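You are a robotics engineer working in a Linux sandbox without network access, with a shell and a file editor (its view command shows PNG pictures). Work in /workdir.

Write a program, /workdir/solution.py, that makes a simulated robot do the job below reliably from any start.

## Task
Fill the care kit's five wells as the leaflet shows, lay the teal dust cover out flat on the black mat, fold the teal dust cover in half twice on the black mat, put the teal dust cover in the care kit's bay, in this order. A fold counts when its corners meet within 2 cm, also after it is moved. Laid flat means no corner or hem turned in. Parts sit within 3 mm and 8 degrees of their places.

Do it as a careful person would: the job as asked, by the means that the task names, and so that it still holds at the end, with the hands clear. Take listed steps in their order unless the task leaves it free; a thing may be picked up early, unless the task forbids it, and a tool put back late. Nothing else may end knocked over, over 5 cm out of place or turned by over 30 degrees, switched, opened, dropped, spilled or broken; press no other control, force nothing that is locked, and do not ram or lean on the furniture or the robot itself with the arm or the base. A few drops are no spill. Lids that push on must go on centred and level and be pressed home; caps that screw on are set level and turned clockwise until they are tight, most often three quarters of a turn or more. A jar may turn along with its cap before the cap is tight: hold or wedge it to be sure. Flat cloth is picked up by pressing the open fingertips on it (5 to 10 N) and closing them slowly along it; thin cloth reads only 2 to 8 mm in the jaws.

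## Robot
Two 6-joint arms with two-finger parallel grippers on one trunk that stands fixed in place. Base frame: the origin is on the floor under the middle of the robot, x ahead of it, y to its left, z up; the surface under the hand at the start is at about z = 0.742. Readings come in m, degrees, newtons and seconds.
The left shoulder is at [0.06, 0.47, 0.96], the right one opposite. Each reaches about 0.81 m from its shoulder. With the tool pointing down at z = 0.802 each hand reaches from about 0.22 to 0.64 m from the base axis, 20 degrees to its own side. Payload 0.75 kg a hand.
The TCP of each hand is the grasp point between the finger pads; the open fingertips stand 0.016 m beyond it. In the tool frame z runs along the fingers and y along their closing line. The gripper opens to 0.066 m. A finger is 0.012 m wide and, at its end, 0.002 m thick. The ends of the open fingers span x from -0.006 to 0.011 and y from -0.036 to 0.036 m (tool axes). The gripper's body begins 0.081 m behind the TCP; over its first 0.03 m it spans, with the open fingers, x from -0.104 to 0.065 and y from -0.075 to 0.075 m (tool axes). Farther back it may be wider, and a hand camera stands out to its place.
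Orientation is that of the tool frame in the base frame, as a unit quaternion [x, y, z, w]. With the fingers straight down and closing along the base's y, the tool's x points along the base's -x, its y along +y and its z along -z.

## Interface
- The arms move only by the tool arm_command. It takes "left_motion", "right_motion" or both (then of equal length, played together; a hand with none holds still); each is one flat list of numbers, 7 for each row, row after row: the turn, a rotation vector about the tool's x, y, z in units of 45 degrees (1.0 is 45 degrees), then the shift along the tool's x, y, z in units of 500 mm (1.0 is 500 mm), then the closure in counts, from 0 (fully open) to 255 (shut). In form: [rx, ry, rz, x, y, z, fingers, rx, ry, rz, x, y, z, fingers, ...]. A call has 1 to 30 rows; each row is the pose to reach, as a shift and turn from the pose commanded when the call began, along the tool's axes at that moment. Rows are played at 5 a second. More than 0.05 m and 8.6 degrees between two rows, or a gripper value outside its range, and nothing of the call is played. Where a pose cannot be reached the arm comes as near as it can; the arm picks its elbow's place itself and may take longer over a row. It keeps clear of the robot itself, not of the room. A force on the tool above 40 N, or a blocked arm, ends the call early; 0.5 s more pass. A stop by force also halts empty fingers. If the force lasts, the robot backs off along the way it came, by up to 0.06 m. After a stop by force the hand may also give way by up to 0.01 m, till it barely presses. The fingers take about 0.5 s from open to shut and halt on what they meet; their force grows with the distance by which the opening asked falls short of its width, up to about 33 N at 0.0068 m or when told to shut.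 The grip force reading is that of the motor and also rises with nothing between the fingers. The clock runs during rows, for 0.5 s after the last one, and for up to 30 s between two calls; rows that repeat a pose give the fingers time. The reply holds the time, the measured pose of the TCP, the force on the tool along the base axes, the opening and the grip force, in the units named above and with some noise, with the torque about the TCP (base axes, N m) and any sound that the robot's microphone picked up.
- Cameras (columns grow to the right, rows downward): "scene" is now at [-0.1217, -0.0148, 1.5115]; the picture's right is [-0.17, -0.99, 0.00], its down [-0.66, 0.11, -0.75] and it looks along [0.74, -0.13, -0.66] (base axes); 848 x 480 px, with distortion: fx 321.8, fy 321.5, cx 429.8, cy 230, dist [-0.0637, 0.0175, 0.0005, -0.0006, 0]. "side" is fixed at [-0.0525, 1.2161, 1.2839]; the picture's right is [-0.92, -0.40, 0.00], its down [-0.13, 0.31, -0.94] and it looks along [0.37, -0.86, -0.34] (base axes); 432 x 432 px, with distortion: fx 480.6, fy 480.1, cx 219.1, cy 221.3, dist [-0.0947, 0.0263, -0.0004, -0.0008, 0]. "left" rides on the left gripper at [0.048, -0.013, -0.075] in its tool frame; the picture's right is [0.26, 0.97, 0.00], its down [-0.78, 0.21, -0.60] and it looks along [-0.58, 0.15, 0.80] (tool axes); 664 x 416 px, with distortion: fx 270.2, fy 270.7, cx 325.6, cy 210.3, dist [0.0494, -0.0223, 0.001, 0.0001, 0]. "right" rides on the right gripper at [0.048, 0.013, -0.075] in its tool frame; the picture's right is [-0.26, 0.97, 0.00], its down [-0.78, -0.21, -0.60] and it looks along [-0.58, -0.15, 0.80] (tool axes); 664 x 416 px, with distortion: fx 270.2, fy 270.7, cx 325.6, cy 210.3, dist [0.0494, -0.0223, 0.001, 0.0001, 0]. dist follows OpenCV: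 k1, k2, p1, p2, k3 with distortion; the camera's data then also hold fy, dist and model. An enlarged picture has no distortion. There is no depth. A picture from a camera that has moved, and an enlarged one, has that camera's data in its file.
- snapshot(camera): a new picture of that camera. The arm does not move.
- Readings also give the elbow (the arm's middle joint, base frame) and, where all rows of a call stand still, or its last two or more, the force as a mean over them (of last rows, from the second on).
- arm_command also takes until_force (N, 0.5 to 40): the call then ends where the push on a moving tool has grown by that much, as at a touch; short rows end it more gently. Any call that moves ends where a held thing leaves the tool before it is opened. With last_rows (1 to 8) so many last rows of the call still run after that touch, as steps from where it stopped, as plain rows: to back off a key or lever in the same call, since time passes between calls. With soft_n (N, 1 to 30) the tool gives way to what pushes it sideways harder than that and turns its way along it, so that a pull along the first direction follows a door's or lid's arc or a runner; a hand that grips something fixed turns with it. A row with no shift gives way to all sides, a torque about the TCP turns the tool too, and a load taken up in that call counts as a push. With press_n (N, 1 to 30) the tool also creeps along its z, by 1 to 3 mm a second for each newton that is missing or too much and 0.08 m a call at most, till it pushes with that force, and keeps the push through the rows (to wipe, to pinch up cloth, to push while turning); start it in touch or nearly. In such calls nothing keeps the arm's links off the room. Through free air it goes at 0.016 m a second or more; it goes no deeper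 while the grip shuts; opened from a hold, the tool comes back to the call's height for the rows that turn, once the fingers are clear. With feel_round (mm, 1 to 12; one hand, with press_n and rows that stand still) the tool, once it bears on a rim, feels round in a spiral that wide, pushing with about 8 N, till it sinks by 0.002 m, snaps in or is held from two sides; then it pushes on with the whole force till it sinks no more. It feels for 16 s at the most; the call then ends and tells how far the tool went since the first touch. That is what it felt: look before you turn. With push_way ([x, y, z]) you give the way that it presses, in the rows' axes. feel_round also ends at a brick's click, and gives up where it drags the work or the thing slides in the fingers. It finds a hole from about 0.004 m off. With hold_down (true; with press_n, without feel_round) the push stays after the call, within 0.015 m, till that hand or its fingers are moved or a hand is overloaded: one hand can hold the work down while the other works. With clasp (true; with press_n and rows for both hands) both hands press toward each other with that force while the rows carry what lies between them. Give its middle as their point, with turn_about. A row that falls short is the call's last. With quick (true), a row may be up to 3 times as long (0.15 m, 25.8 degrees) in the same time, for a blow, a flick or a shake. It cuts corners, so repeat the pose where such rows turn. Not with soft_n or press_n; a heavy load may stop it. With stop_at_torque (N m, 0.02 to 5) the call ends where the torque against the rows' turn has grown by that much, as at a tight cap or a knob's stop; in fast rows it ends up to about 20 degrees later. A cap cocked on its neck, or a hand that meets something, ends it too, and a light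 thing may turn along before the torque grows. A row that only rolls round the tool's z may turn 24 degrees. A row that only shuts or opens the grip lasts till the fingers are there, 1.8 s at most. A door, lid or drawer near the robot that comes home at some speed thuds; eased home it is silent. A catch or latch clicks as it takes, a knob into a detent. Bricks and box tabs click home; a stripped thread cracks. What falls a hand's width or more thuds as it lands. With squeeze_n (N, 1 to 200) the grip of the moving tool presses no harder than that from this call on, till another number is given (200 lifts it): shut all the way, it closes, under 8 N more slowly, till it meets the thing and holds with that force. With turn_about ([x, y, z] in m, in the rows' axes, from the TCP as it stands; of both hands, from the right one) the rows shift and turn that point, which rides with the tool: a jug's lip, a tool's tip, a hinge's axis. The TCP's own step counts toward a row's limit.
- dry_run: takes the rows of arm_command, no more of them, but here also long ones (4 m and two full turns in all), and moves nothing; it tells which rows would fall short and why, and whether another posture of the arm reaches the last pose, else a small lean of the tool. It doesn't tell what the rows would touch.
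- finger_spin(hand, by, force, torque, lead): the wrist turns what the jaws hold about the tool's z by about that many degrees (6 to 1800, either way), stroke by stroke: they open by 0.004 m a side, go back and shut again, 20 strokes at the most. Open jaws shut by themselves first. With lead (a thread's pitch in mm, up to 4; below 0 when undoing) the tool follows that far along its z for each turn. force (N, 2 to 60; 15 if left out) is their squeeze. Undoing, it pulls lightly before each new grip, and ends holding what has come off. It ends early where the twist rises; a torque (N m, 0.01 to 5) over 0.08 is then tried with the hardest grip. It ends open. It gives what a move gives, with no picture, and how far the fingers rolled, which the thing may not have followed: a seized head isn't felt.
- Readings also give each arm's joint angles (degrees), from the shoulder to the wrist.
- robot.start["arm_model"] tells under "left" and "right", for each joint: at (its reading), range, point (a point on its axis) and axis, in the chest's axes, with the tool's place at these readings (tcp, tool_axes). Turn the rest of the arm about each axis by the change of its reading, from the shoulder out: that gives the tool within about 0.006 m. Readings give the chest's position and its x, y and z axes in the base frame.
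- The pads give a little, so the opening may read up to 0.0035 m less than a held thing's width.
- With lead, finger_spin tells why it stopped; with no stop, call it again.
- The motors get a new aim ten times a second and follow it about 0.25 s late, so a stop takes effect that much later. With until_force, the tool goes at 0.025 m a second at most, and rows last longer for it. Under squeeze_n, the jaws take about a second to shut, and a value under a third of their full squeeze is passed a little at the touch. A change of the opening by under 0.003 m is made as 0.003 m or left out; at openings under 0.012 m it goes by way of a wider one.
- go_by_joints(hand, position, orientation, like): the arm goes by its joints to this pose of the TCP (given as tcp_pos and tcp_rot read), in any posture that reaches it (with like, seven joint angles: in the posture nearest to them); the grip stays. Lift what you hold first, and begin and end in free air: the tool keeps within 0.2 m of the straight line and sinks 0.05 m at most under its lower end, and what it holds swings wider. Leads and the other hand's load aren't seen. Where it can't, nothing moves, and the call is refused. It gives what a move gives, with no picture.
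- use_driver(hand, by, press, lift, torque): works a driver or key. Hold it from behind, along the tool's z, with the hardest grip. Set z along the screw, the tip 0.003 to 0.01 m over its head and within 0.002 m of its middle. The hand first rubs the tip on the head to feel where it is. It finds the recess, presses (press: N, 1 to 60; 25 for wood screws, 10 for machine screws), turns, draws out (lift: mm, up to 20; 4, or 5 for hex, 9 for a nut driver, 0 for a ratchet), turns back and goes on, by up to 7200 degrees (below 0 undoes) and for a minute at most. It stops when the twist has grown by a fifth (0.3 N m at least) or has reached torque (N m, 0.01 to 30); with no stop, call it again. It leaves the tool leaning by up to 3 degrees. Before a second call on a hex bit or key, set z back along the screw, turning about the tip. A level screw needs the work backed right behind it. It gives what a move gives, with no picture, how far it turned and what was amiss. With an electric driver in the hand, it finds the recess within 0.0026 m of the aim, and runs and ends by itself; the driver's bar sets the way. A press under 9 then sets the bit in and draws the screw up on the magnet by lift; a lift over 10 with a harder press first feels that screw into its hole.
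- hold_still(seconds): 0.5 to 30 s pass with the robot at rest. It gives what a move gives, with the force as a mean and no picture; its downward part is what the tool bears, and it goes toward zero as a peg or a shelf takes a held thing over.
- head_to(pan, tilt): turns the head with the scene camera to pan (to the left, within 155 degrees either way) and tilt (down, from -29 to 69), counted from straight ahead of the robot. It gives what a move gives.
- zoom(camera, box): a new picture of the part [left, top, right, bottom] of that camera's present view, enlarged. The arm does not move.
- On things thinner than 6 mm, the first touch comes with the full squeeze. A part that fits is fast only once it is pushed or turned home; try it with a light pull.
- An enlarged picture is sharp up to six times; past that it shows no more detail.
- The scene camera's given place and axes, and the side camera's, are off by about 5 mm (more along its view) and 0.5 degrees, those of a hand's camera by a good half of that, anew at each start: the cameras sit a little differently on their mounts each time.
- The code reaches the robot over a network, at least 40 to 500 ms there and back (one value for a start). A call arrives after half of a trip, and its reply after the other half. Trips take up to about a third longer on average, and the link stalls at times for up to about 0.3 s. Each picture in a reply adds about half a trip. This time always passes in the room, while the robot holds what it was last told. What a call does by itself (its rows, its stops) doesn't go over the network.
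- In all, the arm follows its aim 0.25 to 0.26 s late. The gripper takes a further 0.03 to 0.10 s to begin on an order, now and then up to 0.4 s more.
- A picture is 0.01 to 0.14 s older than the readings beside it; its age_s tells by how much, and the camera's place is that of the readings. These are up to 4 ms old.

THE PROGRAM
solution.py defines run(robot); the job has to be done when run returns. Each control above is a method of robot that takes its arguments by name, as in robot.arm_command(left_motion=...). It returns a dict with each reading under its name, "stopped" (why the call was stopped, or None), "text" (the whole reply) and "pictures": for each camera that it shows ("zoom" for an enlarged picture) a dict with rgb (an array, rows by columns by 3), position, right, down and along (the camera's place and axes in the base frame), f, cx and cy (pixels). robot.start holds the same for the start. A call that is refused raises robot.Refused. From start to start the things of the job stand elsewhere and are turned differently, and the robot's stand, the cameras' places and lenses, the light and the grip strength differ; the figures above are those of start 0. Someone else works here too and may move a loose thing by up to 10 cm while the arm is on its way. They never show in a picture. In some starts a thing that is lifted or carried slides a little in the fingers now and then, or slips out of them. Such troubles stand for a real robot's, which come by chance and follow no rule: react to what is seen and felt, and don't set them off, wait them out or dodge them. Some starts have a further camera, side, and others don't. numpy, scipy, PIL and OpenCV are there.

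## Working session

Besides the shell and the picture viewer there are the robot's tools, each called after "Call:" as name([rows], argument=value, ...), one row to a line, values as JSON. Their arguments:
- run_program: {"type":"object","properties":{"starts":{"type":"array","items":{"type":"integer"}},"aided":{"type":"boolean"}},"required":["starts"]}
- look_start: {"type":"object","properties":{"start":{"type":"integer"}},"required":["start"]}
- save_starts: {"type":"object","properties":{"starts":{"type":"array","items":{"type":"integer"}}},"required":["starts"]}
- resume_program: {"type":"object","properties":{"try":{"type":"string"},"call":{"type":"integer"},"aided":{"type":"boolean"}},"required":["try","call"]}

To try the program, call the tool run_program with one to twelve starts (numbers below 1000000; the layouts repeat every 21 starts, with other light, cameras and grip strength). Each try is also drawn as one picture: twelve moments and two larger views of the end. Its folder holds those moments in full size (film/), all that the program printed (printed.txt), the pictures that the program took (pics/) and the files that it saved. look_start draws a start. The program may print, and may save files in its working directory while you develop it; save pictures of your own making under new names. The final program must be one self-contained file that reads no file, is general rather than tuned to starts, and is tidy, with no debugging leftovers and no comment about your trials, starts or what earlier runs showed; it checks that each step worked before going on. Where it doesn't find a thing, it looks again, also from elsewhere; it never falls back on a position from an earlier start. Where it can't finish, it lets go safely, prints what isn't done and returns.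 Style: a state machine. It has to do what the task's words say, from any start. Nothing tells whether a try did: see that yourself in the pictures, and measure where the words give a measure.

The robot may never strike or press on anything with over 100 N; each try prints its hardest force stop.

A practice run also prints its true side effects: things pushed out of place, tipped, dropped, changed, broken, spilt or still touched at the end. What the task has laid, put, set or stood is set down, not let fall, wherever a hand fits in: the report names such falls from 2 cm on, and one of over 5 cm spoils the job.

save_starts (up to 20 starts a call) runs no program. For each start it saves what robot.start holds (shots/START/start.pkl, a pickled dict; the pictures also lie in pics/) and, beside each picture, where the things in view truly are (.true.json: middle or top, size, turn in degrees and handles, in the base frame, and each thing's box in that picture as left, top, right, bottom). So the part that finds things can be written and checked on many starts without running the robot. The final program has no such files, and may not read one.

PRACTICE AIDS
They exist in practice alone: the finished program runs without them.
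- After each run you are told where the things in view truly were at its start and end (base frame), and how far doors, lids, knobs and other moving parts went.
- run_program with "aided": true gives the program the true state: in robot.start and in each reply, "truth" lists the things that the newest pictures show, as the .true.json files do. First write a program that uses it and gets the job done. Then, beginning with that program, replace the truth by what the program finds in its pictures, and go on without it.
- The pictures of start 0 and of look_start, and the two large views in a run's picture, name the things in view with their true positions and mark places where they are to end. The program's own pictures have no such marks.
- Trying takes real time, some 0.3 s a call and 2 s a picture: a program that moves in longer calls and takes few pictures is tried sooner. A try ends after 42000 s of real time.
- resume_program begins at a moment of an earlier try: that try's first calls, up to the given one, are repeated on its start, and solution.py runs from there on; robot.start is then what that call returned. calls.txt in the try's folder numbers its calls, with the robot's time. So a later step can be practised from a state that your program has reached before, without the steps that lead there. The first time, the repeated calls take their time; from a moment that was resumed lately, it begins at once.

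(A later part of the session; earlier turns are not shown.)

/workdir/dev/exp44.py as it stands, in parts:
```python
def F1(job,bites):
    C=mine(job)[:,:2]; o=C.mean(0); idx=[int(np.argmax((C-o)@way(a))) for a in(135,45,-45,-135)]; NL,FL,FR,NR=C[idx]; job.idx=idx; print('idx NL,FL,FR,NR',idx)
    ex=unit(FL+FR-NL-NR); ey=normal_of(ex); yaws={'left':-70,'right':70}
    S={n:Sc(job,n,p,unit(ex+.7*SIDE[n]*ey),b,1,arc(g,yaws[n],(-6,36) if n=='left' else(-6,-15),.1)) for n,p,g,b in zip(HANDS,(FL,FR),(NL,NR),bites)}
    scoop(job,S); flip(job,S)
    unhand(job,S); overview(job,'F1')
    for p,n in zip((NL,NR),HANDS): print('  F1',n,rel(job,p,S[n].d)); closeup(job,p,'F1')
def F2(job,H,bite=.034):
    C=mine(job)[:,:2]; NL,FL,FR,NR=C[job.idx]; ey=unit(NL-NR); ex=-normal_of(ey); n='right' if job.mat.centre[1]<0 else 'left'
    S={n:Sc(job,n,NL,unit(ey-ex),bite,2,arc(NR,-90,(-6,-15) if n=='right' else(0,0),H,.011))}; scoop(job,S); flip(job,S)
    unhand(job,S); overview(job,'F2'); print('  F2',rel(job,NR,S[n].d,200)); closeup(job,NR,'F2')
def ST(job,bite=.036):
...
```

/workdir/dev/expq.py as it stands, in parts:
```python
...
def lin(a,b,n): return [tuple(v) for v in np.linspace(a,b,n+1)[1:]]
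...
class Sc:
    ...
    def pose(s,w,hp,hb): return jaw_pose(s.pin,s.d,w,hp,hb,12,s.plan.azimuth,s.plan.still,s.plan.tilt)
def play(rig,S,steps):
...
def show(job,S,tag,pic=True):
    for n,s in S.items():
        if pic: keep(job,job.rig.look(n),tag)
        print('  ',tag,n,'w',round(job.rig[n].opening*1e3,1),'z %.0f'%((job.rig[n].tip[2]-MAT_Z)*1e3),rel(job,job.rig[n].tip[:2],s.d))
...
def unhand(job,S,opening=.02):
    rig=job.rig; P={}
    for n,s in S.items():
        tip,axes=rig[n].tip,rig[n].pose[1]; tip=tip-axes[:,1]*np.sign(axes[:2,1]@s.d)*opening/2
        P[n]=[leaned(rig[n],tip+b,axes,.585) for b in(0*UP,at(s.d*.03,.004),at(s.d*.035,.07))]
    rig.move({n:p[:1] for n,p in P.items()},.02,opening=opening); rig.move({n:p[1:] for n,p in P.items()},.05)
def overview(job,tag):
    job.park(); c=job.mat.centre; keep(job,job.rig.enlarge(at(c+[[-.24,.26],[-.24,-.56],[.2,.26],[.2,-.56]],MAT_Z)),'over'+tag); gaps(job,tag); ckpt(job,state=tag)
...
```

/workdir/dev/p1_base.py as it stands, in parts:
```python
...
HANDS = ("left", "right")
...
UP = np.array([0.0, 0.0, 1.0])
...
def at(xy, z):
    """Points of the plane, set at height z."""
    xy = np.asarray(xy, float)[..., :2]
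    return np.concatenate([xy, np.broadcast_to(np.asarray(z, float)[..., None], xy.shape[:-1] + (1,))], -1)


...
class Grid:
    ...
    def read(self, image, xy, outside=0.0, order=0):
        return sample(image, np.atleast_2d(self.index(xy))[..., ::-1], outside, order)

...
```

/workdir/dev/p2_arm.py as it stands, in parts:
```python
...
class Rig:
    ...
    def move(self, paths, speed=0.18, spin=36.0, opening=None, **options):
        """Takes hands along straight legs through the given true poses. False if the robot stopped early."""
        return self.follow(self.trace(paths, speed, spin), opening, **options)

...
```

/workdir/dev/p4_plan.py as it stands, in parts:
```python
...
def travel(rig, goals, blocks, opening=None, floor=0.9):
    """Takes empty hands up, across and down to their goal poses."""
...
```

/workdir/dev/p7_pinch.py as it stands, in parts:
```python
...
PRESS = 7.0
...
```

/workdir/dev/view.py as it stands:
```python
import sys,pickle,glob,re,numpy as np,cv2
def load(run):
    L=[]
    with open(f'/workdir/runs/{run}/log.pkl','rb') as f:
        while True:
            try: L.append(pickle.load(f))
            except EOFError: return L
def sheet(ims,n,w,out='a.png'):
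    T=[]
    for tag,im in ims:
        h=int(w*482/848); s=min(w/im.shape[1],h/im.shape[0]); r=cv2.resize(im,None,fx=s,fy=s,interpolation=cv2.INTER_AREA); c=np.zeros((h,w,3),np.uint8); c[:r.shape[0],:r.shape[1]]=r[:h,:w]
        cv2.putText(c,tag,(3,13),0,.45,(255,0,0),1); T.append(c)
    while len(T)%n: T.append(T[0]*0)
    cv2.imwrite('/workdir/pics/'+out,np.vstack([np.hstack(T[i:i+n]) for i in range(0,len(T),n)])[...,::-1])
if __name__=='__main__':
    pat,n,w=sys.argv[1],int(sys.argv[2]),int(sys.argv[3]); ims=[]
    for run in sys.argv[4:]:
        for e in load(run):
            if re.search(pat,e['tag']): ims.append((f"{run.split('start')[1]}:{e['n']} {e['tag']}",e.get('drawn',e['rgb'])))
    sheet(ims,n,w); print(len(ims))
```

```bash
cd /workdir/dev; cat devkit.py mk.sh; cat mockq.py; python3 view.py 'lifted|landed' 2 660 091_start4
```

```text
# ================= DEV
import pickle, time, os, json, io, glob
np.set_printoptions(precision=4,suppress=True,linewidth=200)
class Spy:
    def __init__(s,robot): s._r=robot; s.start=robot.start; s.Refused=robot.Refused; s.n=0; s.truth=robot.start.get('truth'); s.t=robot.start.get('t',0); s.last=robot.start
    def __getattr__(s,k):
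        f=getattr(s._r,k)
        def g(**kw):
            s.n+=1; r=f(**kw)
            if r.get('truth'): s.truth=r['truth']
            if 't' in r: s.t=r['t']; s.last=r
            if r.get('stopped'): print('   [stopped]',s.n,r['stopped'])
            for line in str(r.get('text','')).split('\n'):
                if 'out of reach' in line and k!='dry_run': print('   [reply]',s.n,line[:200])
            for key in r:
                if 'short' in key or 'sound' in key or 'hear' in key: print('   [reply]',s.n,key,r[key])
            return r
        return g
    def thing(s,n):
        for t in s.truth or []:
            if n in t['name']: return t
LOG=[]
def keep(job,cam,tag,**kw):
    d=dict(cam.__dict__); d.update(tag=tag,n=job.rig.robot.n,truth=job.rig.robot.truth,poses={h:(*job.rig[h].pose,job.rig[h].opening) for h in HANDS},**kw)
    with open('log.pkl','ab') as f: pickle.dump(d,f)
    return cam
def start_key(robot):
    s=robot.start['pictures']['scene']; return '%.1f_%.1f_%.1f'%(s['f'],s['cx'],s['cy'])
def ckpt(job,**kw):
    rig=job.rig; spy=rig.robot; rig.robot=None; head=rig.head
    if head is not None: rig.head=copy.copy(head); rig.head.rgb=None
    with open('ckpt_%d.pkl'%spy.n,'wb') as f: pickle.dump(dict(key=np.r_[spy.t,spy.last['left_tcp_pos'],spy.last['right_tcp_pos']],n=spy.n,blob=dumps(job),kw=kw),f)
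    rig.robot=spy; rig.head=head
class _P(pickle.Pickler):
    def persistent_id(s,o):
        if isinstance(o,type) and globals().get(o.__name__) is o and o.__module__==Job.__module__: return o.__name__
class _U(pickle.Unpickler):
    def persistent_load(s,n): return globals()[n]
def dumps(o):
    b=io.BytesIO(); _P(b,protocol=2).dump(o); return b.getvalue()
def loads(b): return _U(io.BytesIO(b)).load()
def resumed(robot):
    st=robot.start; key=np.r_[st['t'],st['left_tcp_pos'],st['right_tcp_pos']]; best=None
    for fn in glob.glob('/workdir/runs/*/ckpt_*.pkl'):
        d=pickle.load(open(fn,'rb')); e=abs(d['key']-key)@np.r_[.01,np.ones(6)]
        if best is None or e<best[0]: best=e,fn,d
    print('resumed from',best[:2]); job=loads(best[2]['blob']); spy=Spy(robot); spy.n=best[2]['n']; job.rig.robot=spy; job.rig.note(dict(st,stopped=None)); job.kw=best[2]['kw']
    return spy,job,job.rig
def use_cal(job,fn):
    d=pickle.load(open(fn,'rb')); rig=job.rig
    for h in HANDS: rig[h].fit=d[h]
    job.mat=Mat(*d['mat']); rig.head_turn,rig.head_shift=d['head']; rig.look('scene')
def quick_setup(robot):
    if robot.start['t']>0: return resumed(robot)
    spy=Spy(robot); job=Job(spy); rig=job.rig; fn='/workdir/dev/cache/cal_%s.pkl'%start_key(robot)
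    job.survey()
    if os.path.exists(fn): use_cal(job,fn)
    else:
        job.calibrate(); d={h:rig[h].fit for h in HANDS}; d['mat']=(job.mat.centre,job.mat.turn); d['head']=(rig.head_turn,rig.head_shift)
        pickle.dump(d,open('cal_%s.pkl'%start_key(robot),'wb'))
    return spy,job,rig
def dev_blocks(job):
    c=job.mat.centre; job.kit=Kit([.3285,c[1]-.395],0)
    return [job.kit.block]+[block_of(ITEMS[k],job.kit.seat(k)) for k in range(5)]+(find_leaflet(job.rig.head,job.mat) or [Block(c+[.33,0.03],.85,half=(.1,.25)),Block(c+[.37,0.03],1.01,half=(.08,.25))])
def gaps(job,tag):
    t=job.rig.robot.thing('cover')
    if t is None: return print(tag,'no truth')
    C=np.array(t['own_corners']); D=length(C[:,None]-C[None]); P=length(C[:,None,:2]-C[None,:,:2])
    print('G %-9s n%d t%.0f top %.3f rel %s max %.0f plan %.0f sides %s w %s'%(tag,job.rig.robot.n,job.rig.robot.t,t['top_z'],np.round((C-np.r_[C[:,:2].mean(0),MAT_Z])*1e3).astype(int).tolist(),D.max()*1e3,P.max()*1e3,np.round(length(C-np.roll(C,-1,0))*1e3).astype(int),[round(job.rig[h].opening*1e3,1) for h in HANDS]))
def mine(job):
    """true corners in the program's frame"""
    C=own(job.rig.robot); c=job.mat.centre[1]; c=min((.12,.07,-.08,-.18),key=lambda v:abs(v-c)); return np.c_[job.mat.place(C[:,:2]-[.48,c]),C[:,2]]
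def frame(job,tag,origin=None,bay=False):
    if job.rig.robot.thing('cover') is None or job.along is None or tag in('ridge','hanging'): return
    C=mine(job); F=np.array([job.along,job.out]) if not(bay or tag=='laid') else np.array([[0,1],[-SIDE[job.turner],0]])
    o=C[:,:2].mean(0) if origin is None else origin[:2]; R=np.c_[(C[:,:2]-o)@F.T,C[:,2]-MAT_Z]*1e3
    if tag=='strip':
        i=int(np.argmin(C[:,0])); job.order=[i,i^1,3-(i^1),3-i]
    R=R[getattr(job,'order',[0,1,2,3])]; print('F %-8s'%tag,R.round().astype(int).tolist(),'w',[round(job.rig[h].opening*1e3,1) for h in HANDS])
def own(spy): return np.array(spy.thing('cover')['own_corners'])
def status(rig,h,goal=None,tag=''):
    a=rig[h]; p,R=a.pose
    print('%s n%d t%.1f %s tip'%(tag,rig.robot.n,rig.robot.t,h[0]),a.tip,'' if goal is None else 'err %s %s dq %s'%(((p-goal[0])*1e3).round(1),np.degrees(rotvec(R@goal[1].T)).round(1),np.degrees(a.q-a.solve(*goal,a.q)).round(2)),'F',a.force,'w',a.opening,lean(rig,h))

import builtins
def print(*a,**k):
    with open('out.txt','a') as f: builtins.print(*a,**k,file=f)
def cover(spy):
    t=spy.thing('cover')
    return None if t is None else 'open %.2f top %.3f corners %s'%(t['lies_open'],t['top_z'],t['own_corners'])
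_send=Rig.send
def _logged_send(self,tracks,**o):
    ok=_send(self,tracks,**o)
    with open('joints.pkl','ab') as f:
        pickle.dump(dict(n=self.robot.n,ok=ok,moved=list(tracks),**{h:(self[h].aim.copy(),self[h].q.copy(),self[h].force,np.array(self.robot.last[h+'_torque']),self[h].adrift,self[h].jacobian(*[self[h].chain(self[h].q)[i] for i in (0,2,3)]),self[h].load(*[self[h].chain(self[h].q)[i] for i in (0,2,3)])) for h in HANDS}),f)
    return ok
Rig.send=_logged_send
def variant(tag):
    for k in range(100):
        try: os.mkdir('/workdir/dev/cache/var_%s_%d'%(tag,k)); return k
        except FileExistsError: pass
def lean(rig,h): R=rig[h].pose[1]; return 'bank %.2f tilt %.2f'%(np.degrees(np.arcsin(R[2,1])),np.degrees(np.arcsin(R[2,0])))
def corners_txt(spy):
    t=spy.thing('cover')
    if t is None: return None
    C=np.array(t['own_corners']); return 'open %.2f top %.3f %s sides %s diag %s'%(t['lies_open'],t['top_z'],C.tolist(),length(C-np.roll(C,-1,0)).round(3),length(C[:2]-C[2:]).round(3))
PICS={'hover':False,'down':False,'lift':True}
def item_truth(spy,k):
    t=spy.thing(('tub','bottle','tap tube','gun','vial')[k] if k else 'grease tub'); return t and (t['centre'],t['tilt'])
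def in_hand(job):
    t=item_truth(job.rig.robot,job.number); l=job.load
    return t and 'true-believed %s tilt %s believed %.1f'%(((np.array(t[0])-middle_of(l.item,l.place))*1e3).round(0),t[1],np.degrees(np.arccos(min(1,l.place.axis[2]))))
def hook(kind,*a):
    if kind=='kit': job,cam,sh=a; keep(job,cam,'kit'); print('  kit',job.kit.centre,round(job.kit.turn,2),sh.round(2),'true bay',(job.rig.robot.thing('bay') or {}).get('top'))
    elif kind=='left': keep(a[0],a[1],'left')
    elif kind=='seated' and (length(a[2])>.004 or a[3]<.38): job,k,d,sh=a; print('  seated?',k,(d*1e3).round(1),round(sh,2),item_truth(job.rig.robot,k))
    elif kind=='found':
        job,k,f=a
        if job.places[k].axis[2]<.99 or max(x[0] for x in f)<1.5: print('  found',k,[round(x[0],2) for x in f],job.places[k],item_truth(job.rig.robot,k))
    elif kind=='plan': v=a[0].move; print('  PLAN',a[0].number,v.name,'packs' if v.packs else v.goal,'lean %.0f az %.0f > %.0f'%(np.degrees(np.arccos(min(1,-v.take[2,2]))),azimuth_of(v.take),azimuth_of(v.put)))
    elif kind=='grasp': job,cam,p,q,sh=a; keep(job,cam,'grasp%d%s'%(job.number,job.move.name[0])); print('  hover shift',((q.foot-p.foot)*1e3).round(1),'share %.2f'%sh,q.axis,item_truth(job.rig.robot,job.number))
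    elif kind=='at': job,pose=a; print('  at err',((job.load.arm.pose[0]-pose[0])*1e3).round(1),'hold',job.load.foot,job.load.axis)
    elif kind=='over': job,cam=a; keep(job,cam,'over%d%s'%(job.number,job.move.name[0]),load=tuple(job.load.place)); print('  over w %.4f'%job.load.arm.opening,in_hand(job))
    elif kind=='review': l,m,f,sw=a; print('  review match %.2f slide %.1f swing %d'%(m,(f-l.foot)@l.axis*1e3,sw))
    elif kind in('held','home'):
        job=a[0]; cam=a[1]; keep(job,cam,'%s%d%s'%(kind,job.number,job.move.name[0]),load=tuple(job.load.place)); print('  ',kind,in_hand(job))
    elif kind=='astray': rig,h,q=a; print('  ASTRAY',h,np.degrees(rig[h].q-q).round(1))
    elif kind=='wells': job,k,sh=a; print('  wells',((k.seat(job.number).foot-job.kit.seat(job.number).foot)*1e3).round(1),round(k.turn-job.kit.turn,2),sh.round(2))
    elif kind=='lowered': job,p=a; l=job.load; print('  lowered %.3f err'%p.foot[2],((l.place.foot-p.foot)*1e3).round(1),'tilt',np.degrees(l.place.axis[:2]).round(1),'F',l.arm.force,'w',l.arm.opening)
    elif kind=='felt': print('  FELT',in_hand(a[0]))
    elif kind in('hover','down','shut','lift'):
        rig,P=a
        for h,p in P.items():
            if kind=='hover': print('  PINCH',h,'cost %.2f'%p.cost,p.point,'w %.3f az %.0f tilt %.0f'%(p.opening,p.azimuth,p.tilt),p.layers,p.still)
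            else: status(rig,h,None,'  '+kind+' off %s'%((rig[h].pose[0]-p.pose(.035*(kind=='lift'),None if kind=='down' else 0)[0])*1e3).round(1))
            if PICS.get(kind): keep(JOB,rig.look(h),kind+h[0])
    elif kind=='open':
        rig,P=a; print('  opened',corners_txt(rig.robot))
        for h in P: keep(JOB,rig.look(h),kind+h[0])
    elif kind=='see':
        job,cam,tag=a; keep(job,cam,tag); print('SEE',tag,job.rig.robot.n,corners_txt(job.rig.robot),'area',job.cloth and round(job.cloth.area,4))
        if tag in('strip','rough','packet'): gaps(job,tag); print('   rect',job.cloth.rectangle())
    elif kind=='stage': gaps(a[0],a[1]); frame(a[0],a[1])
    elif kind=='note': print('  ',*a)
    elif kind=='eye':
        job,h,tag=a; keep(job,job.rig.look(h),tag,along=job.along,out=job.out,turner=h,mat=(job.mat.centre,job.mat.turn)); frame(job,tag,job.rig[h].tip)
    elif kind=='both':
        job,h,tag=a; tip=job.rig[h].tip; kw=dict(along=job.along,out=job.out,tail=job.tail,turner=h,mat=(job.mat.centre,job.mat.turn))
        keep(job,job.rig.enlarge(np.array([tip+[dx,dy,dz] for dx in(-.08,.08) for dy in(-.1,.1) for dz in(-.02,.03)])),tag+'H',**kw)
        keep(job,job.rig.look(h),tag,**kw); frame(job,tag,tip)
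    elif kind=='corner':
        job,cam,tag,near,c=a; keep(job,cam,tag); F=np.array([job.along,job.out]); print('  corner',tag,'-guess',((c-near)@F.T*1e3).round()); frame(job,tag,c)
    elif kind=='stack':
        job,tag=a; C=mine(job); c=C.mean(0); frame(job,tag,None,tag=='bay')
        if length(C-c).max()<.06:
            keep(job,job.rig.enlarge(at(c[:2]+[[-.08,-.1],[.06,.1],[-.08,.1],[.06,-.1]],MAT_Z)),'stack'+tag)
            if tag=='bay':
                travel(job.rig,{'right':leaned(job.rig['right'],at(c[:2]+[.035,-.03],MAT_Z+.075),attitude(-45))},job.blocks,FULL_OPENING); keep(job,job.rig.look('right'),'close'); job.park()
    elif kind=='jib':
        job,O,ex,ey=a; F=np.array([at(ex,0),at(unit(ey),0),UP]); O=at(O,MAT_Z)
        print('  JIB tip',(F@(job.rig['right'].tip-O)*1e3).round().astype(int),'corners',((own(job.rig.robot)-O)@F.T*1e3).round().astype(int).tolist())
    elif kind=='half':
        job=a[0]; m=(job.rig['left'].tip+job.rig['right'].tip)/2; keep(job,job.rig.enlarge(np.array([m+[dx,dy,dz] for dx in(-.17,.15) for dy in(-.27,.27) for dz in(0,-.1)])),'half'); gaps(job,'half')
    elif kind=='ridge':
        gaps(a[0],'ridge')
    elif kind=='hanging' and not PICS.get('hanging'): gaps(a[0],'hanging')
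    elif kind=='hanging':
        job=a[0]; m=(job.rig['left'].tip+job.rig['right'].tip)/2; d=job.rig['left'].tip-m; d=d+unit(d)*.04; keep(job,job.rig.enlarge(np.array([m+d+[0,0,.02],m-d+[0,0,.02],m+d+[-.02,0,-.19],m-d+[-.02,0,-.19]])),'hanging'); gaps(job,'hanging')
    elif kind=='hung':
        job=a[0]; y=job.mat.centre[1]; keep(job,job.rig.enlarge(np.array([[.205,y-.28,1.02],[.205,y+.28,1.02],[.205,y,.72]])),'hung'); print('HUNG',corners_txt(job.rig.robot),[job.rig[h].opening for h in HANDS])
    elif kind=='laid':
        job=a[0]; C=mine(job); print('LAID roll',(ROLL,DIP,HEIGHT),[(np.round((C[np.argmin(length(C-job.rig[h].tip))]-job.rig[h].tip)*[1,SIDE[h],1]*1e3).tolist(),round(job.rig[h].opening*1e3,1)) for h in HANDS])
    elif kind=='folded':
        job,goals=a
        for h in goals: status(job.rig,h,None,'  folded goal %s'%goals[h]); keep(job,job.rig.look(h),'folded'+h[0])
        print('  ',corners_txt(job.rig.robot))
    elif kind=='bay':
        job=a[0]; x,y=job.kit.bay; keep(job,job.rig.enlarge(at([[x-.25,y-.16],[x-.25,y+.16],[x+.2,y-.16],[x+.2,y+.16]],MAT_Z)),'bay'); print('BAY',corners_txt(job.rig.robot)); gaps(job,'bay')
ITEM_STATES=('next_item','search','plan_item','grasp','deliver','set_down','insert','recover_item')
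def drive(job,state,limit,until=()):
    global JOB; JOB=job; spy=job.rig.robot; import traceback; fails=0
    while state and spy.t<limit and state not in until:
        print('== STATE',state,spy.n,'t %.0f'%spy.t); ckpt(job,state=state)
        try: state=getattr(job,state)()
        except Trouble as e:
            print('SLIP' if isinstance(e,Slip) else 'TROUBLE',e); fails+=1
            state=None if state.startswith('recover') or fails>9 else 'recover_item' if state in ITEM_STATES else 'recover'
        except Exception: print(traceback.format_exc()); break
    print('== END',state,spy.n,spy.t); ckpt(job,state=state); return state
def clear_items(job):
    rig=job.rig; arm=rig['left']; c=job.mat.centre[1]; P=[]
    for k in range(5):
        t=item_truth(rig.robot,k)
        if t and t[0][1]<c+.42: P.append((np.array(t[0][:2]),ITEMS[k].radius))
    path=[]
    for p,r in sorted(P,key=lambda e:-e[0][1]):
        w=ITEMS[0].radius; a=p-[0,r+.018]; b=np.array([np.clip(p[0],.33,.66),c+.45])
        path+=[leaned(arm,at(s,z),attitude(-90,0),.58) for s,z in((a,.87),(a,.752),(b,.752),(b-[0,.02],.87))]
    if not path: return
    try:
        travel(rig,{'left':path[0]},job.blocks,.006)
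        for i in range(0,len(path),4):
            if not rig.move({'left':path[i:i+4]},.22): rig.move({'left':[lifted(arm,arm.pose,.9)]})
    except Trouble as e: print('clear',e)
    job.park()
#!/bin/sh
cd /workdir/dev; cat p[0-8]*.py devkit.py "$@" > ../solution.py; python3 -m py_compile ../solution.py && echo built
from mock import *
G=off.__dict__
import builtins
for fn in sys.argv[2:]: exec(compile(open(fn).read(),fn,'exec'),G)
Rig.enlarge=lambda *a:None; Rig.look=lambda *a:None
for k in('keep','gaps','ckpt','show','closeup'): G[k]=lambda *a,**k:None
G['rel']=lambda *a:''; G['print']=lambda *a,**k:None
DECK=Block((0,0),.895,half=(.157,.8))
def report(m,job,k0,s0):
    T=m.trace[k0:] or [m.q,m.q]; P=[{h:m.A[h].chain(r[h])[:2] for h in HANDS} for r in T]
    g=min(hand_gap(p[h],.02,job.blocks[1:]) for p in P for h in HANDS); B=[between_hands(*p.values(),0.) for p in P]; b=min(B)
    d=min((least_gap([DECK],p[h][0]+np.vstack([BODY_POINTS,finger_points(.02)])@p[h][1].T),h,i) for i,p in enumerate(P) for h in HANDS)
    builtins.print('  ',s0,'t%.0f gap %.0f betw %.0f deck %.3f %s'%(m.t,g*1e3,b*1e3,*d[:2]),*['%s dq4 %.2f q5 %.2f q6 %.2f q4 %.2f lean %.0f'%(h,abs(np.diff([r[h][3] for r in T])).max(),min(abs(r[h][4]) for r in T),max(abs(r[h][5]) for r in T),max(abs(r[h][3]) for r in T),np.degrees(np.arccos(-max(p[h][1][2,2] for p in P)))) for h in HANDS])
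if __name__=='__main__':
  for c in eval(sys.argv[1]):
    m,job=make(0,c); builtins.print('=====',c,flush=True); G['mine']=lambda j:at(rect(.31,.615,c-.22,c+.22),MAT_Z)
    for s in G['STEPS']:
        k0=len(m.trace)
        try: s(job)
        except Exception: traceback.print_exc(limit=-3); job.park()
        report(m,job,k0,'')
4
```

View /workdir/pics/a.png

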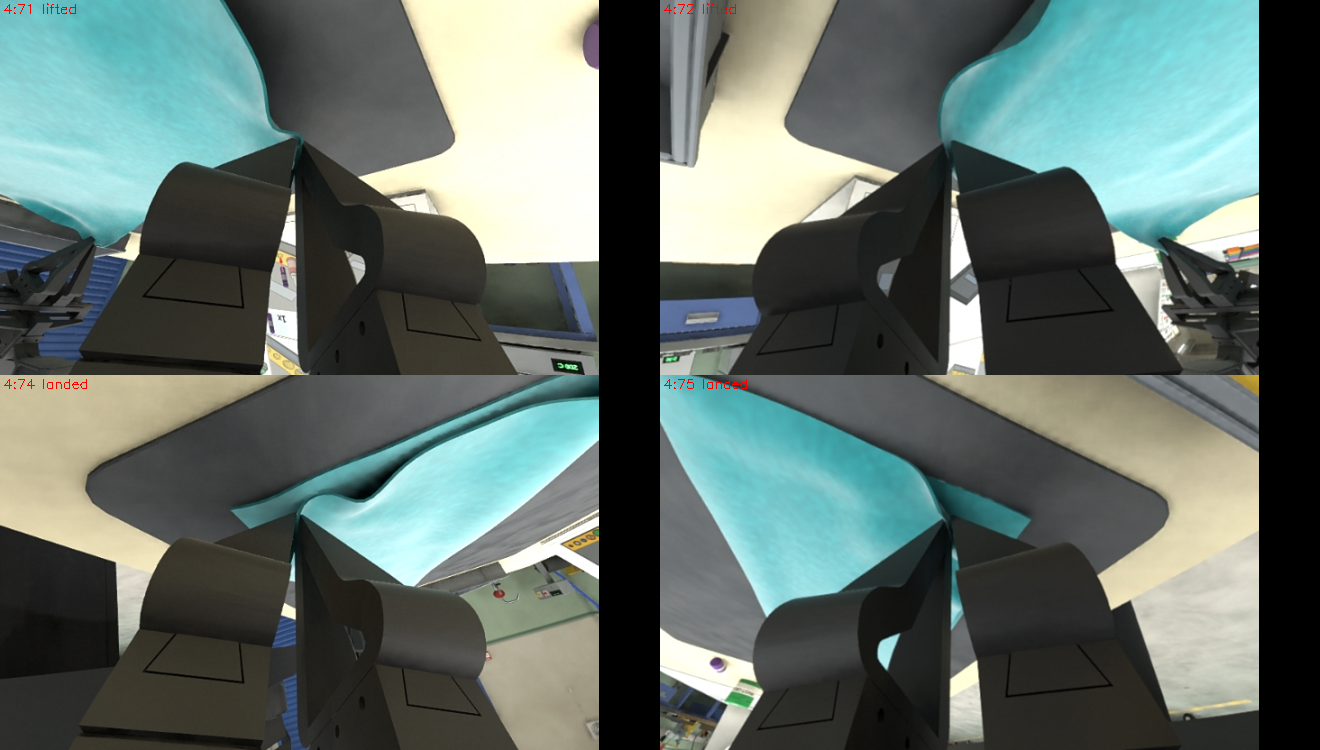

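View /workdir/runs/091_start4/film.png

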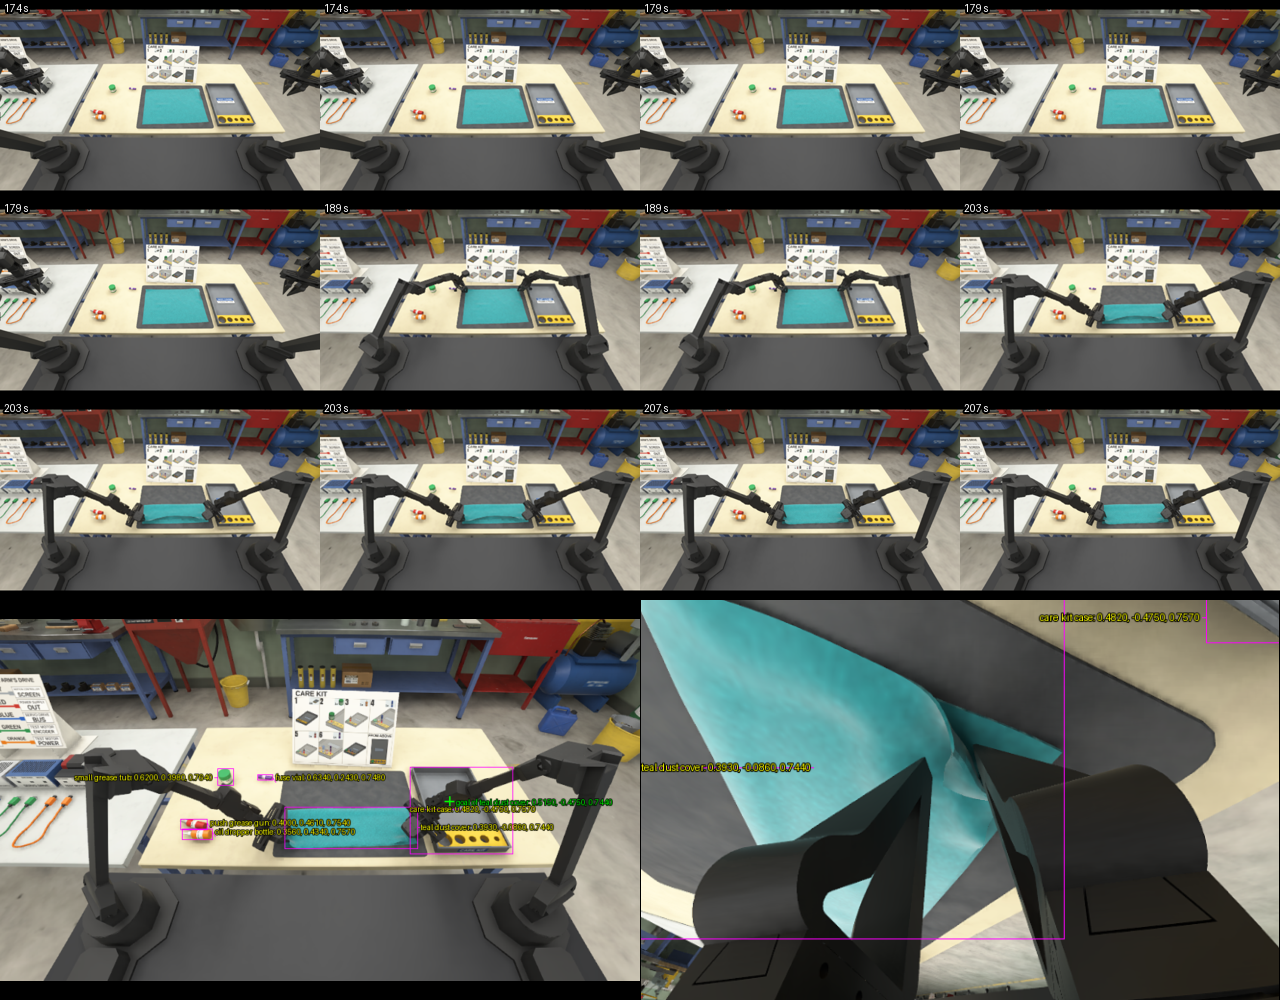

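```bash
cd /workdir/dev; python3 - <<'E'
s=open('expq.py').read()
s=s.replace("def overview(job,tag):","""def iron(job,goals,layers,reach=.052):
    rig=job.rig; S={n:Sc(job,n,p,d,reach,layers) for n,(p,d) in goals.items()}
    travel(rig,{n:s.pose(0,.045,.045) for n,s in S.items()},job.blocks,0.0,.8)
    play(rig,S,lambda s:lin((0,.045,.045,0),(0,s.hp,s.hp,0),5)+[(0,s.hp,s.hp,PRESS)])
    play(rig,S,lambda s:lin((0,s.hp,s.hp,PRESS),(.018,s.hp,s.hp+.003,PRESS),3)+lin((.018,s.hp,s.hp+.003,PRESS),(.06,s.hp,s.hp+.003,PRESS),7))
    show(job,S,'ironed')
    rig.move({n:[s.pose(.06,.05,.053)] for n,s in S.items()},.08)
def overview(job,tag):""")
s=s.replace("for b in(0*UP,at(s.d*.03,.004),at(s.d*.035,.07))]","for b in(0*UP,at(s.d*.004,.02),at(s.d*.008,.055))]")
open('expq.py','w').write(s)
s=open('exp44.py').read()
s=s.replace("(-6,36) if n=='left' else(-6,-15)","(0,0)").replace("(-6,-15) if n=='right' else(0,0)","(0,0)")
s=s.replace("    unhand(job,S); overview(job,'F1')","    unhand(job,S); show(job,S,'open'); iron(job,{n:(p,S[n].d) for n,p in zip(HANDS,(NL,NR))},2); overview(job,'F1')")
s=s.replace("    unhand(job,S); overview(job,'F2');","    unhand(job,S); overview(job,'F2raw'); iron(job,{n:(NR,S[n].d)},4); overview(job,'F2');")
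open('exp44.py','w').write(s)
E
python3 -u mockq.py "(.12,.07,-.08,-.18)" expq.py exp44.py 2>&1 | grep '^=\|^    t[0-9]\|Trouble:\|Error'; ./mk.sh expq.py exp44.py
```

```text
===== 0.12
    t45 gap 0 betw 100 deck 0.051 right left dq4 0.12 q5 0.54 q6 1.72 q4 0.48 lean 23 right dq4 0.09 q5 0.76 q6 1.28 q4 0.48 lean 32
    t92 gap 48 betw 100 deck 0.042 left left dq4 0.14 q5 0.23 q6 1.29 q4 0.32 lean 21 right dq4 0.00 q5 1.55 q6 0.00 q4 0.00 lean 0
    t132 gap 18 betw 100 deck 0.015 right left dq4 0.00 q5 1.55 q6 0.00 q4 0.00 lean 0 right dq4 0.08 q5 0.55 q6 2.99 q4 0.87 lean 34
===== 0.07
    t40 gap 0 betw 98 deck 0.051 right left dq4 0.10 q5 0.60 q6 1.60 q4 0.47 lean 23 right dq4 0.11 q5 0.68 q6 1.34 q4 0.55 lean 30
    t92 gap 27 betw 100 deck 0.023 left left dq4 0.14 q5 0.26 q6 1.41 q4 0.44 lean 34 right dq4 0.00 q5 1.55 q6 0.00 q4 0.00 lean 0
off.Trouble: the right hand cannot reach [ 0.408 -0.391  0.771]
    t125 gap 19 betw 100 deck 0.015 right left dq4 0.00 q5 1.55 q6 0.00 q4 0.00 lean 0 right dq4 0.02 q5 0.45 q6 2.01 q4 0.07 lean 28
===== -0.08
    t40 gap 0 betw 98 deck 0.051 right left dq4 0.10 q5 0.70 q6 1.33 q4 0.54 lean 30 right dq4 0.11 q5 0.58 q6 1.63 q4 0.47 lean 23
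    t86 gap 21 betw 100 deck 0.014 right left dq4 0.00 q5 1.55 q6 0.00 q4 0.00 lean 0 right dq4 0.11 q5 0.60 q6 1.50 q4 0.50 lean 30
    t118 gap -5 betw 100 deck 0.064 right left dq4 0.00 q5 1.55 q6 0.00 q4 0.00 lean 0 right dq4 0.14 q5 0.39 q6 1.44 q4 0.65 lean 30
===== -0.18
    t46 gap 0 betw 100 deck 0.051 left left dq4 0.17 q5 0.52 q6 1.21 q4 0.67 lean 41 right dq4 0.16 q5 0.50 q6 1.89 q4 0.48 lean 23
    t87 gap 22 betw 100 deck 0.052 right left dq4 0.00 q5 1.55 q6 0.00 q4 0.00 lean 0 right dq4 0.05 q5 0.51 q6 1.25 q4 0.20 lean 12
    t119 gap -5 betw 100 deck 0.065 right left dq4 0.00 q5 1.55 q6 0.00 q4 0.00 lean 0 right dq4 0.15 q5 0.44 q6 1.25 q4 0.66 lean 30
built
```

Call:
resume_program(try="086_start4", call=61, aided=true)

```text
start 4: the program ran to its end; ended at 329 s after 67 calls; force stops 1, the hardest at 50 N; side effects: kit taps on the floor; picture: runs/092_start4/film.png
truly, at the start (base frame, m): small grease tub middle [0.618, 0.352, 0.764], turned -72.0 degrees; oil dropper bottle middle [0.356, 0.219, 0.789], turned 28.0 degrees; spare tap tube middle [0.398, 0.281, 0.784], turned -112.0 degrees; push grease gun middle [0.501, 0.252, 0.789], turned -107.0 degrees; fuse vial middle [0.628, 0.201, 0.768], turned 5.0 degrees; teal dust cover middle [0.516, -0.122, 0.766], its own corners [[0.553, -0.078, 0.743], [0.619, -0.152, 0.745], [0.474, -0.091, 0.777], [0.375, -0.097, 0.743]], 18% lying open; black mat top [0.48, -0.08, 0.742], turned -90.0 degrees; care kit's bay top [0.515, -0.475, 0.744], turned -90.0 degrees
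truly, at the end (base frame, m): small grease tub middle [0.62, 0.398, 0.764], turned -79.0 degrees; oil dropper bottle middle [0.356, 0.434, 0.757], turned -2.0 degrees; push grease gun middle [0.4, 0.461, 0.754], turned 166.0 degrees; fuse vial middle [0.634, 0.243, 0.748], turned -9.0 degrees; teal dust cover middle [0.484, -0.458, 0.757], its own corners [[0.376, -0.531, 0.76], [0.392, -0.53, 0.764], [0.616, -0.505, 0.746], [0.382, -0.533, 0.748]], 25% lying open; black mat top [0.48, -0.08, 0.742], turned -90.0 degrees; care kit's bay top [0.515, -0.475, 0.744], turned -90.0 degrees; care kit case middle [0.482, -0.475, 0.757], turned -90.0 degrees
```

```bash
cd /workdir/dev; cat ../runs/092_start4/out.txt; python3 view.py 'over|close' 3 520 092_start4; cp ../pics/a.png ../pics/b.png;  python3 view.py 'lifted|landed|open|ironed|hanging|laid' 4 400 092_start4
```

```text
resumed from (np.float64(0.0), '/workdir/runs/091_start4/ckpt_65.pkl')
G flat      n67 t175 top 0.757 rel [[148, 220, 11], [-165, 215, 1], [-147, -222, 3], [162, -213, 1]] max 539 plan 539 sides [313 437 309 433] w [18.4, 17.8]
idx NL,FL,FR,NR [1, 0, 3, 2]
   lifted left w 1.6 z 33 {0: [0, 3, 59]}
   lifted right w 2.2 z 32 {3: [8, 7, 27]}
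   landed left w 1.4 z 7 {0: [0, 9, 30], 1: [28, -7, 1]}
   landed right w 1.9 z 7 {2: [34, -2, 4], 3: [-9, -7, 4]}
   open left w 20.0 z 63 {0: [31, 4, 6], 1: [29, -8, 1]}
   open right w 20.0 z 61 {2: [35, -2, 3], 3: [9, -22, 29]}
   ironed left w 60.5 z 3 {0: [22, 9, 8], 1: [14, -6, 1]}
   ironed right w 59.7 z 4 {2: [23, -1, 3], 3: [23, -27, 20]}
G F1        n89 t231 top 0.762 rel [[-11, 208, 6], [3, 216, 1], [12, -222, 3], [-4, -201, 20]] max 438 plan 438 sides [ 16 438  31 409] w [60.2, 59.4]
  F1 left {0: [1, 8, 6], 1: [-6, -6, 1]}
  F1 right {2: [0, -1, 3], 3: [0, -27, 20]}
   lifted right w 2.4 z 33 {0: [1, 16, 48], 1: [2, -4, 29]}
   landed right w 2.4 z 13 {0: [0, -9, 34], 1: [-2, 2, 8], 2: [35, 3, 3], 3: [31, -18, 21]}
G F2raw     n104 t267 top 0.772 rel [[-12, 1, 16], [19, 14, 17], [5, -13, 2], [-12, -1, 15]] max 34 plan 34 sides [34 34 25  2] w [60.2, 20.0]
   ironed right w 59.9 z 7 {0: [22, -23, 16], 1: [6, -12, 19], 2: [19, 0, 1], 3: [24, -20, 15]}
G F2        n111 t285 top 0.771 rel [[-10, 4, 16], [9, 8, 19], [9, -11, 1], [-9, -1, 15]] max 28 plan 24 sides [20 25 25  4] w [60.2, 59.9]
  F2 {0: [3, -23, 16], 1: [-13, -12, 19], 2: [0, 0, 1], 3: [5, -20, 15]}
   [stopped] 115 stopped in row 7 (right hand): the force on the tool passed its limit at 50 N (the readings are from after the stop); the commanded pose is now the measured one
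   lifted right w 3.0 z 28 {0: [-1, -11, 57], 1: [-2, -7, 48], 2: [31, -1, 2], 3: [1, -19, 36]}
   hanging right w 3.0 z 358 {}
   laid right w 3.0 z 12 {0: [8, -3, 40], 1: [6, 0, 31], 3: [6, -16, 23]}
G bay       n131 t328 top 0.790 rel [[-66, -6, 18], [-49, -5, 22], [174, 20, 4], [-60, -8, 6]] max 242 plan 241 sides [ 17 226 236  14] w [60.2, 19.7]
  bay {0: [20, -25, 18], 1: [8, -15, 22], 3: [17, -20, 6]}
10
14
```

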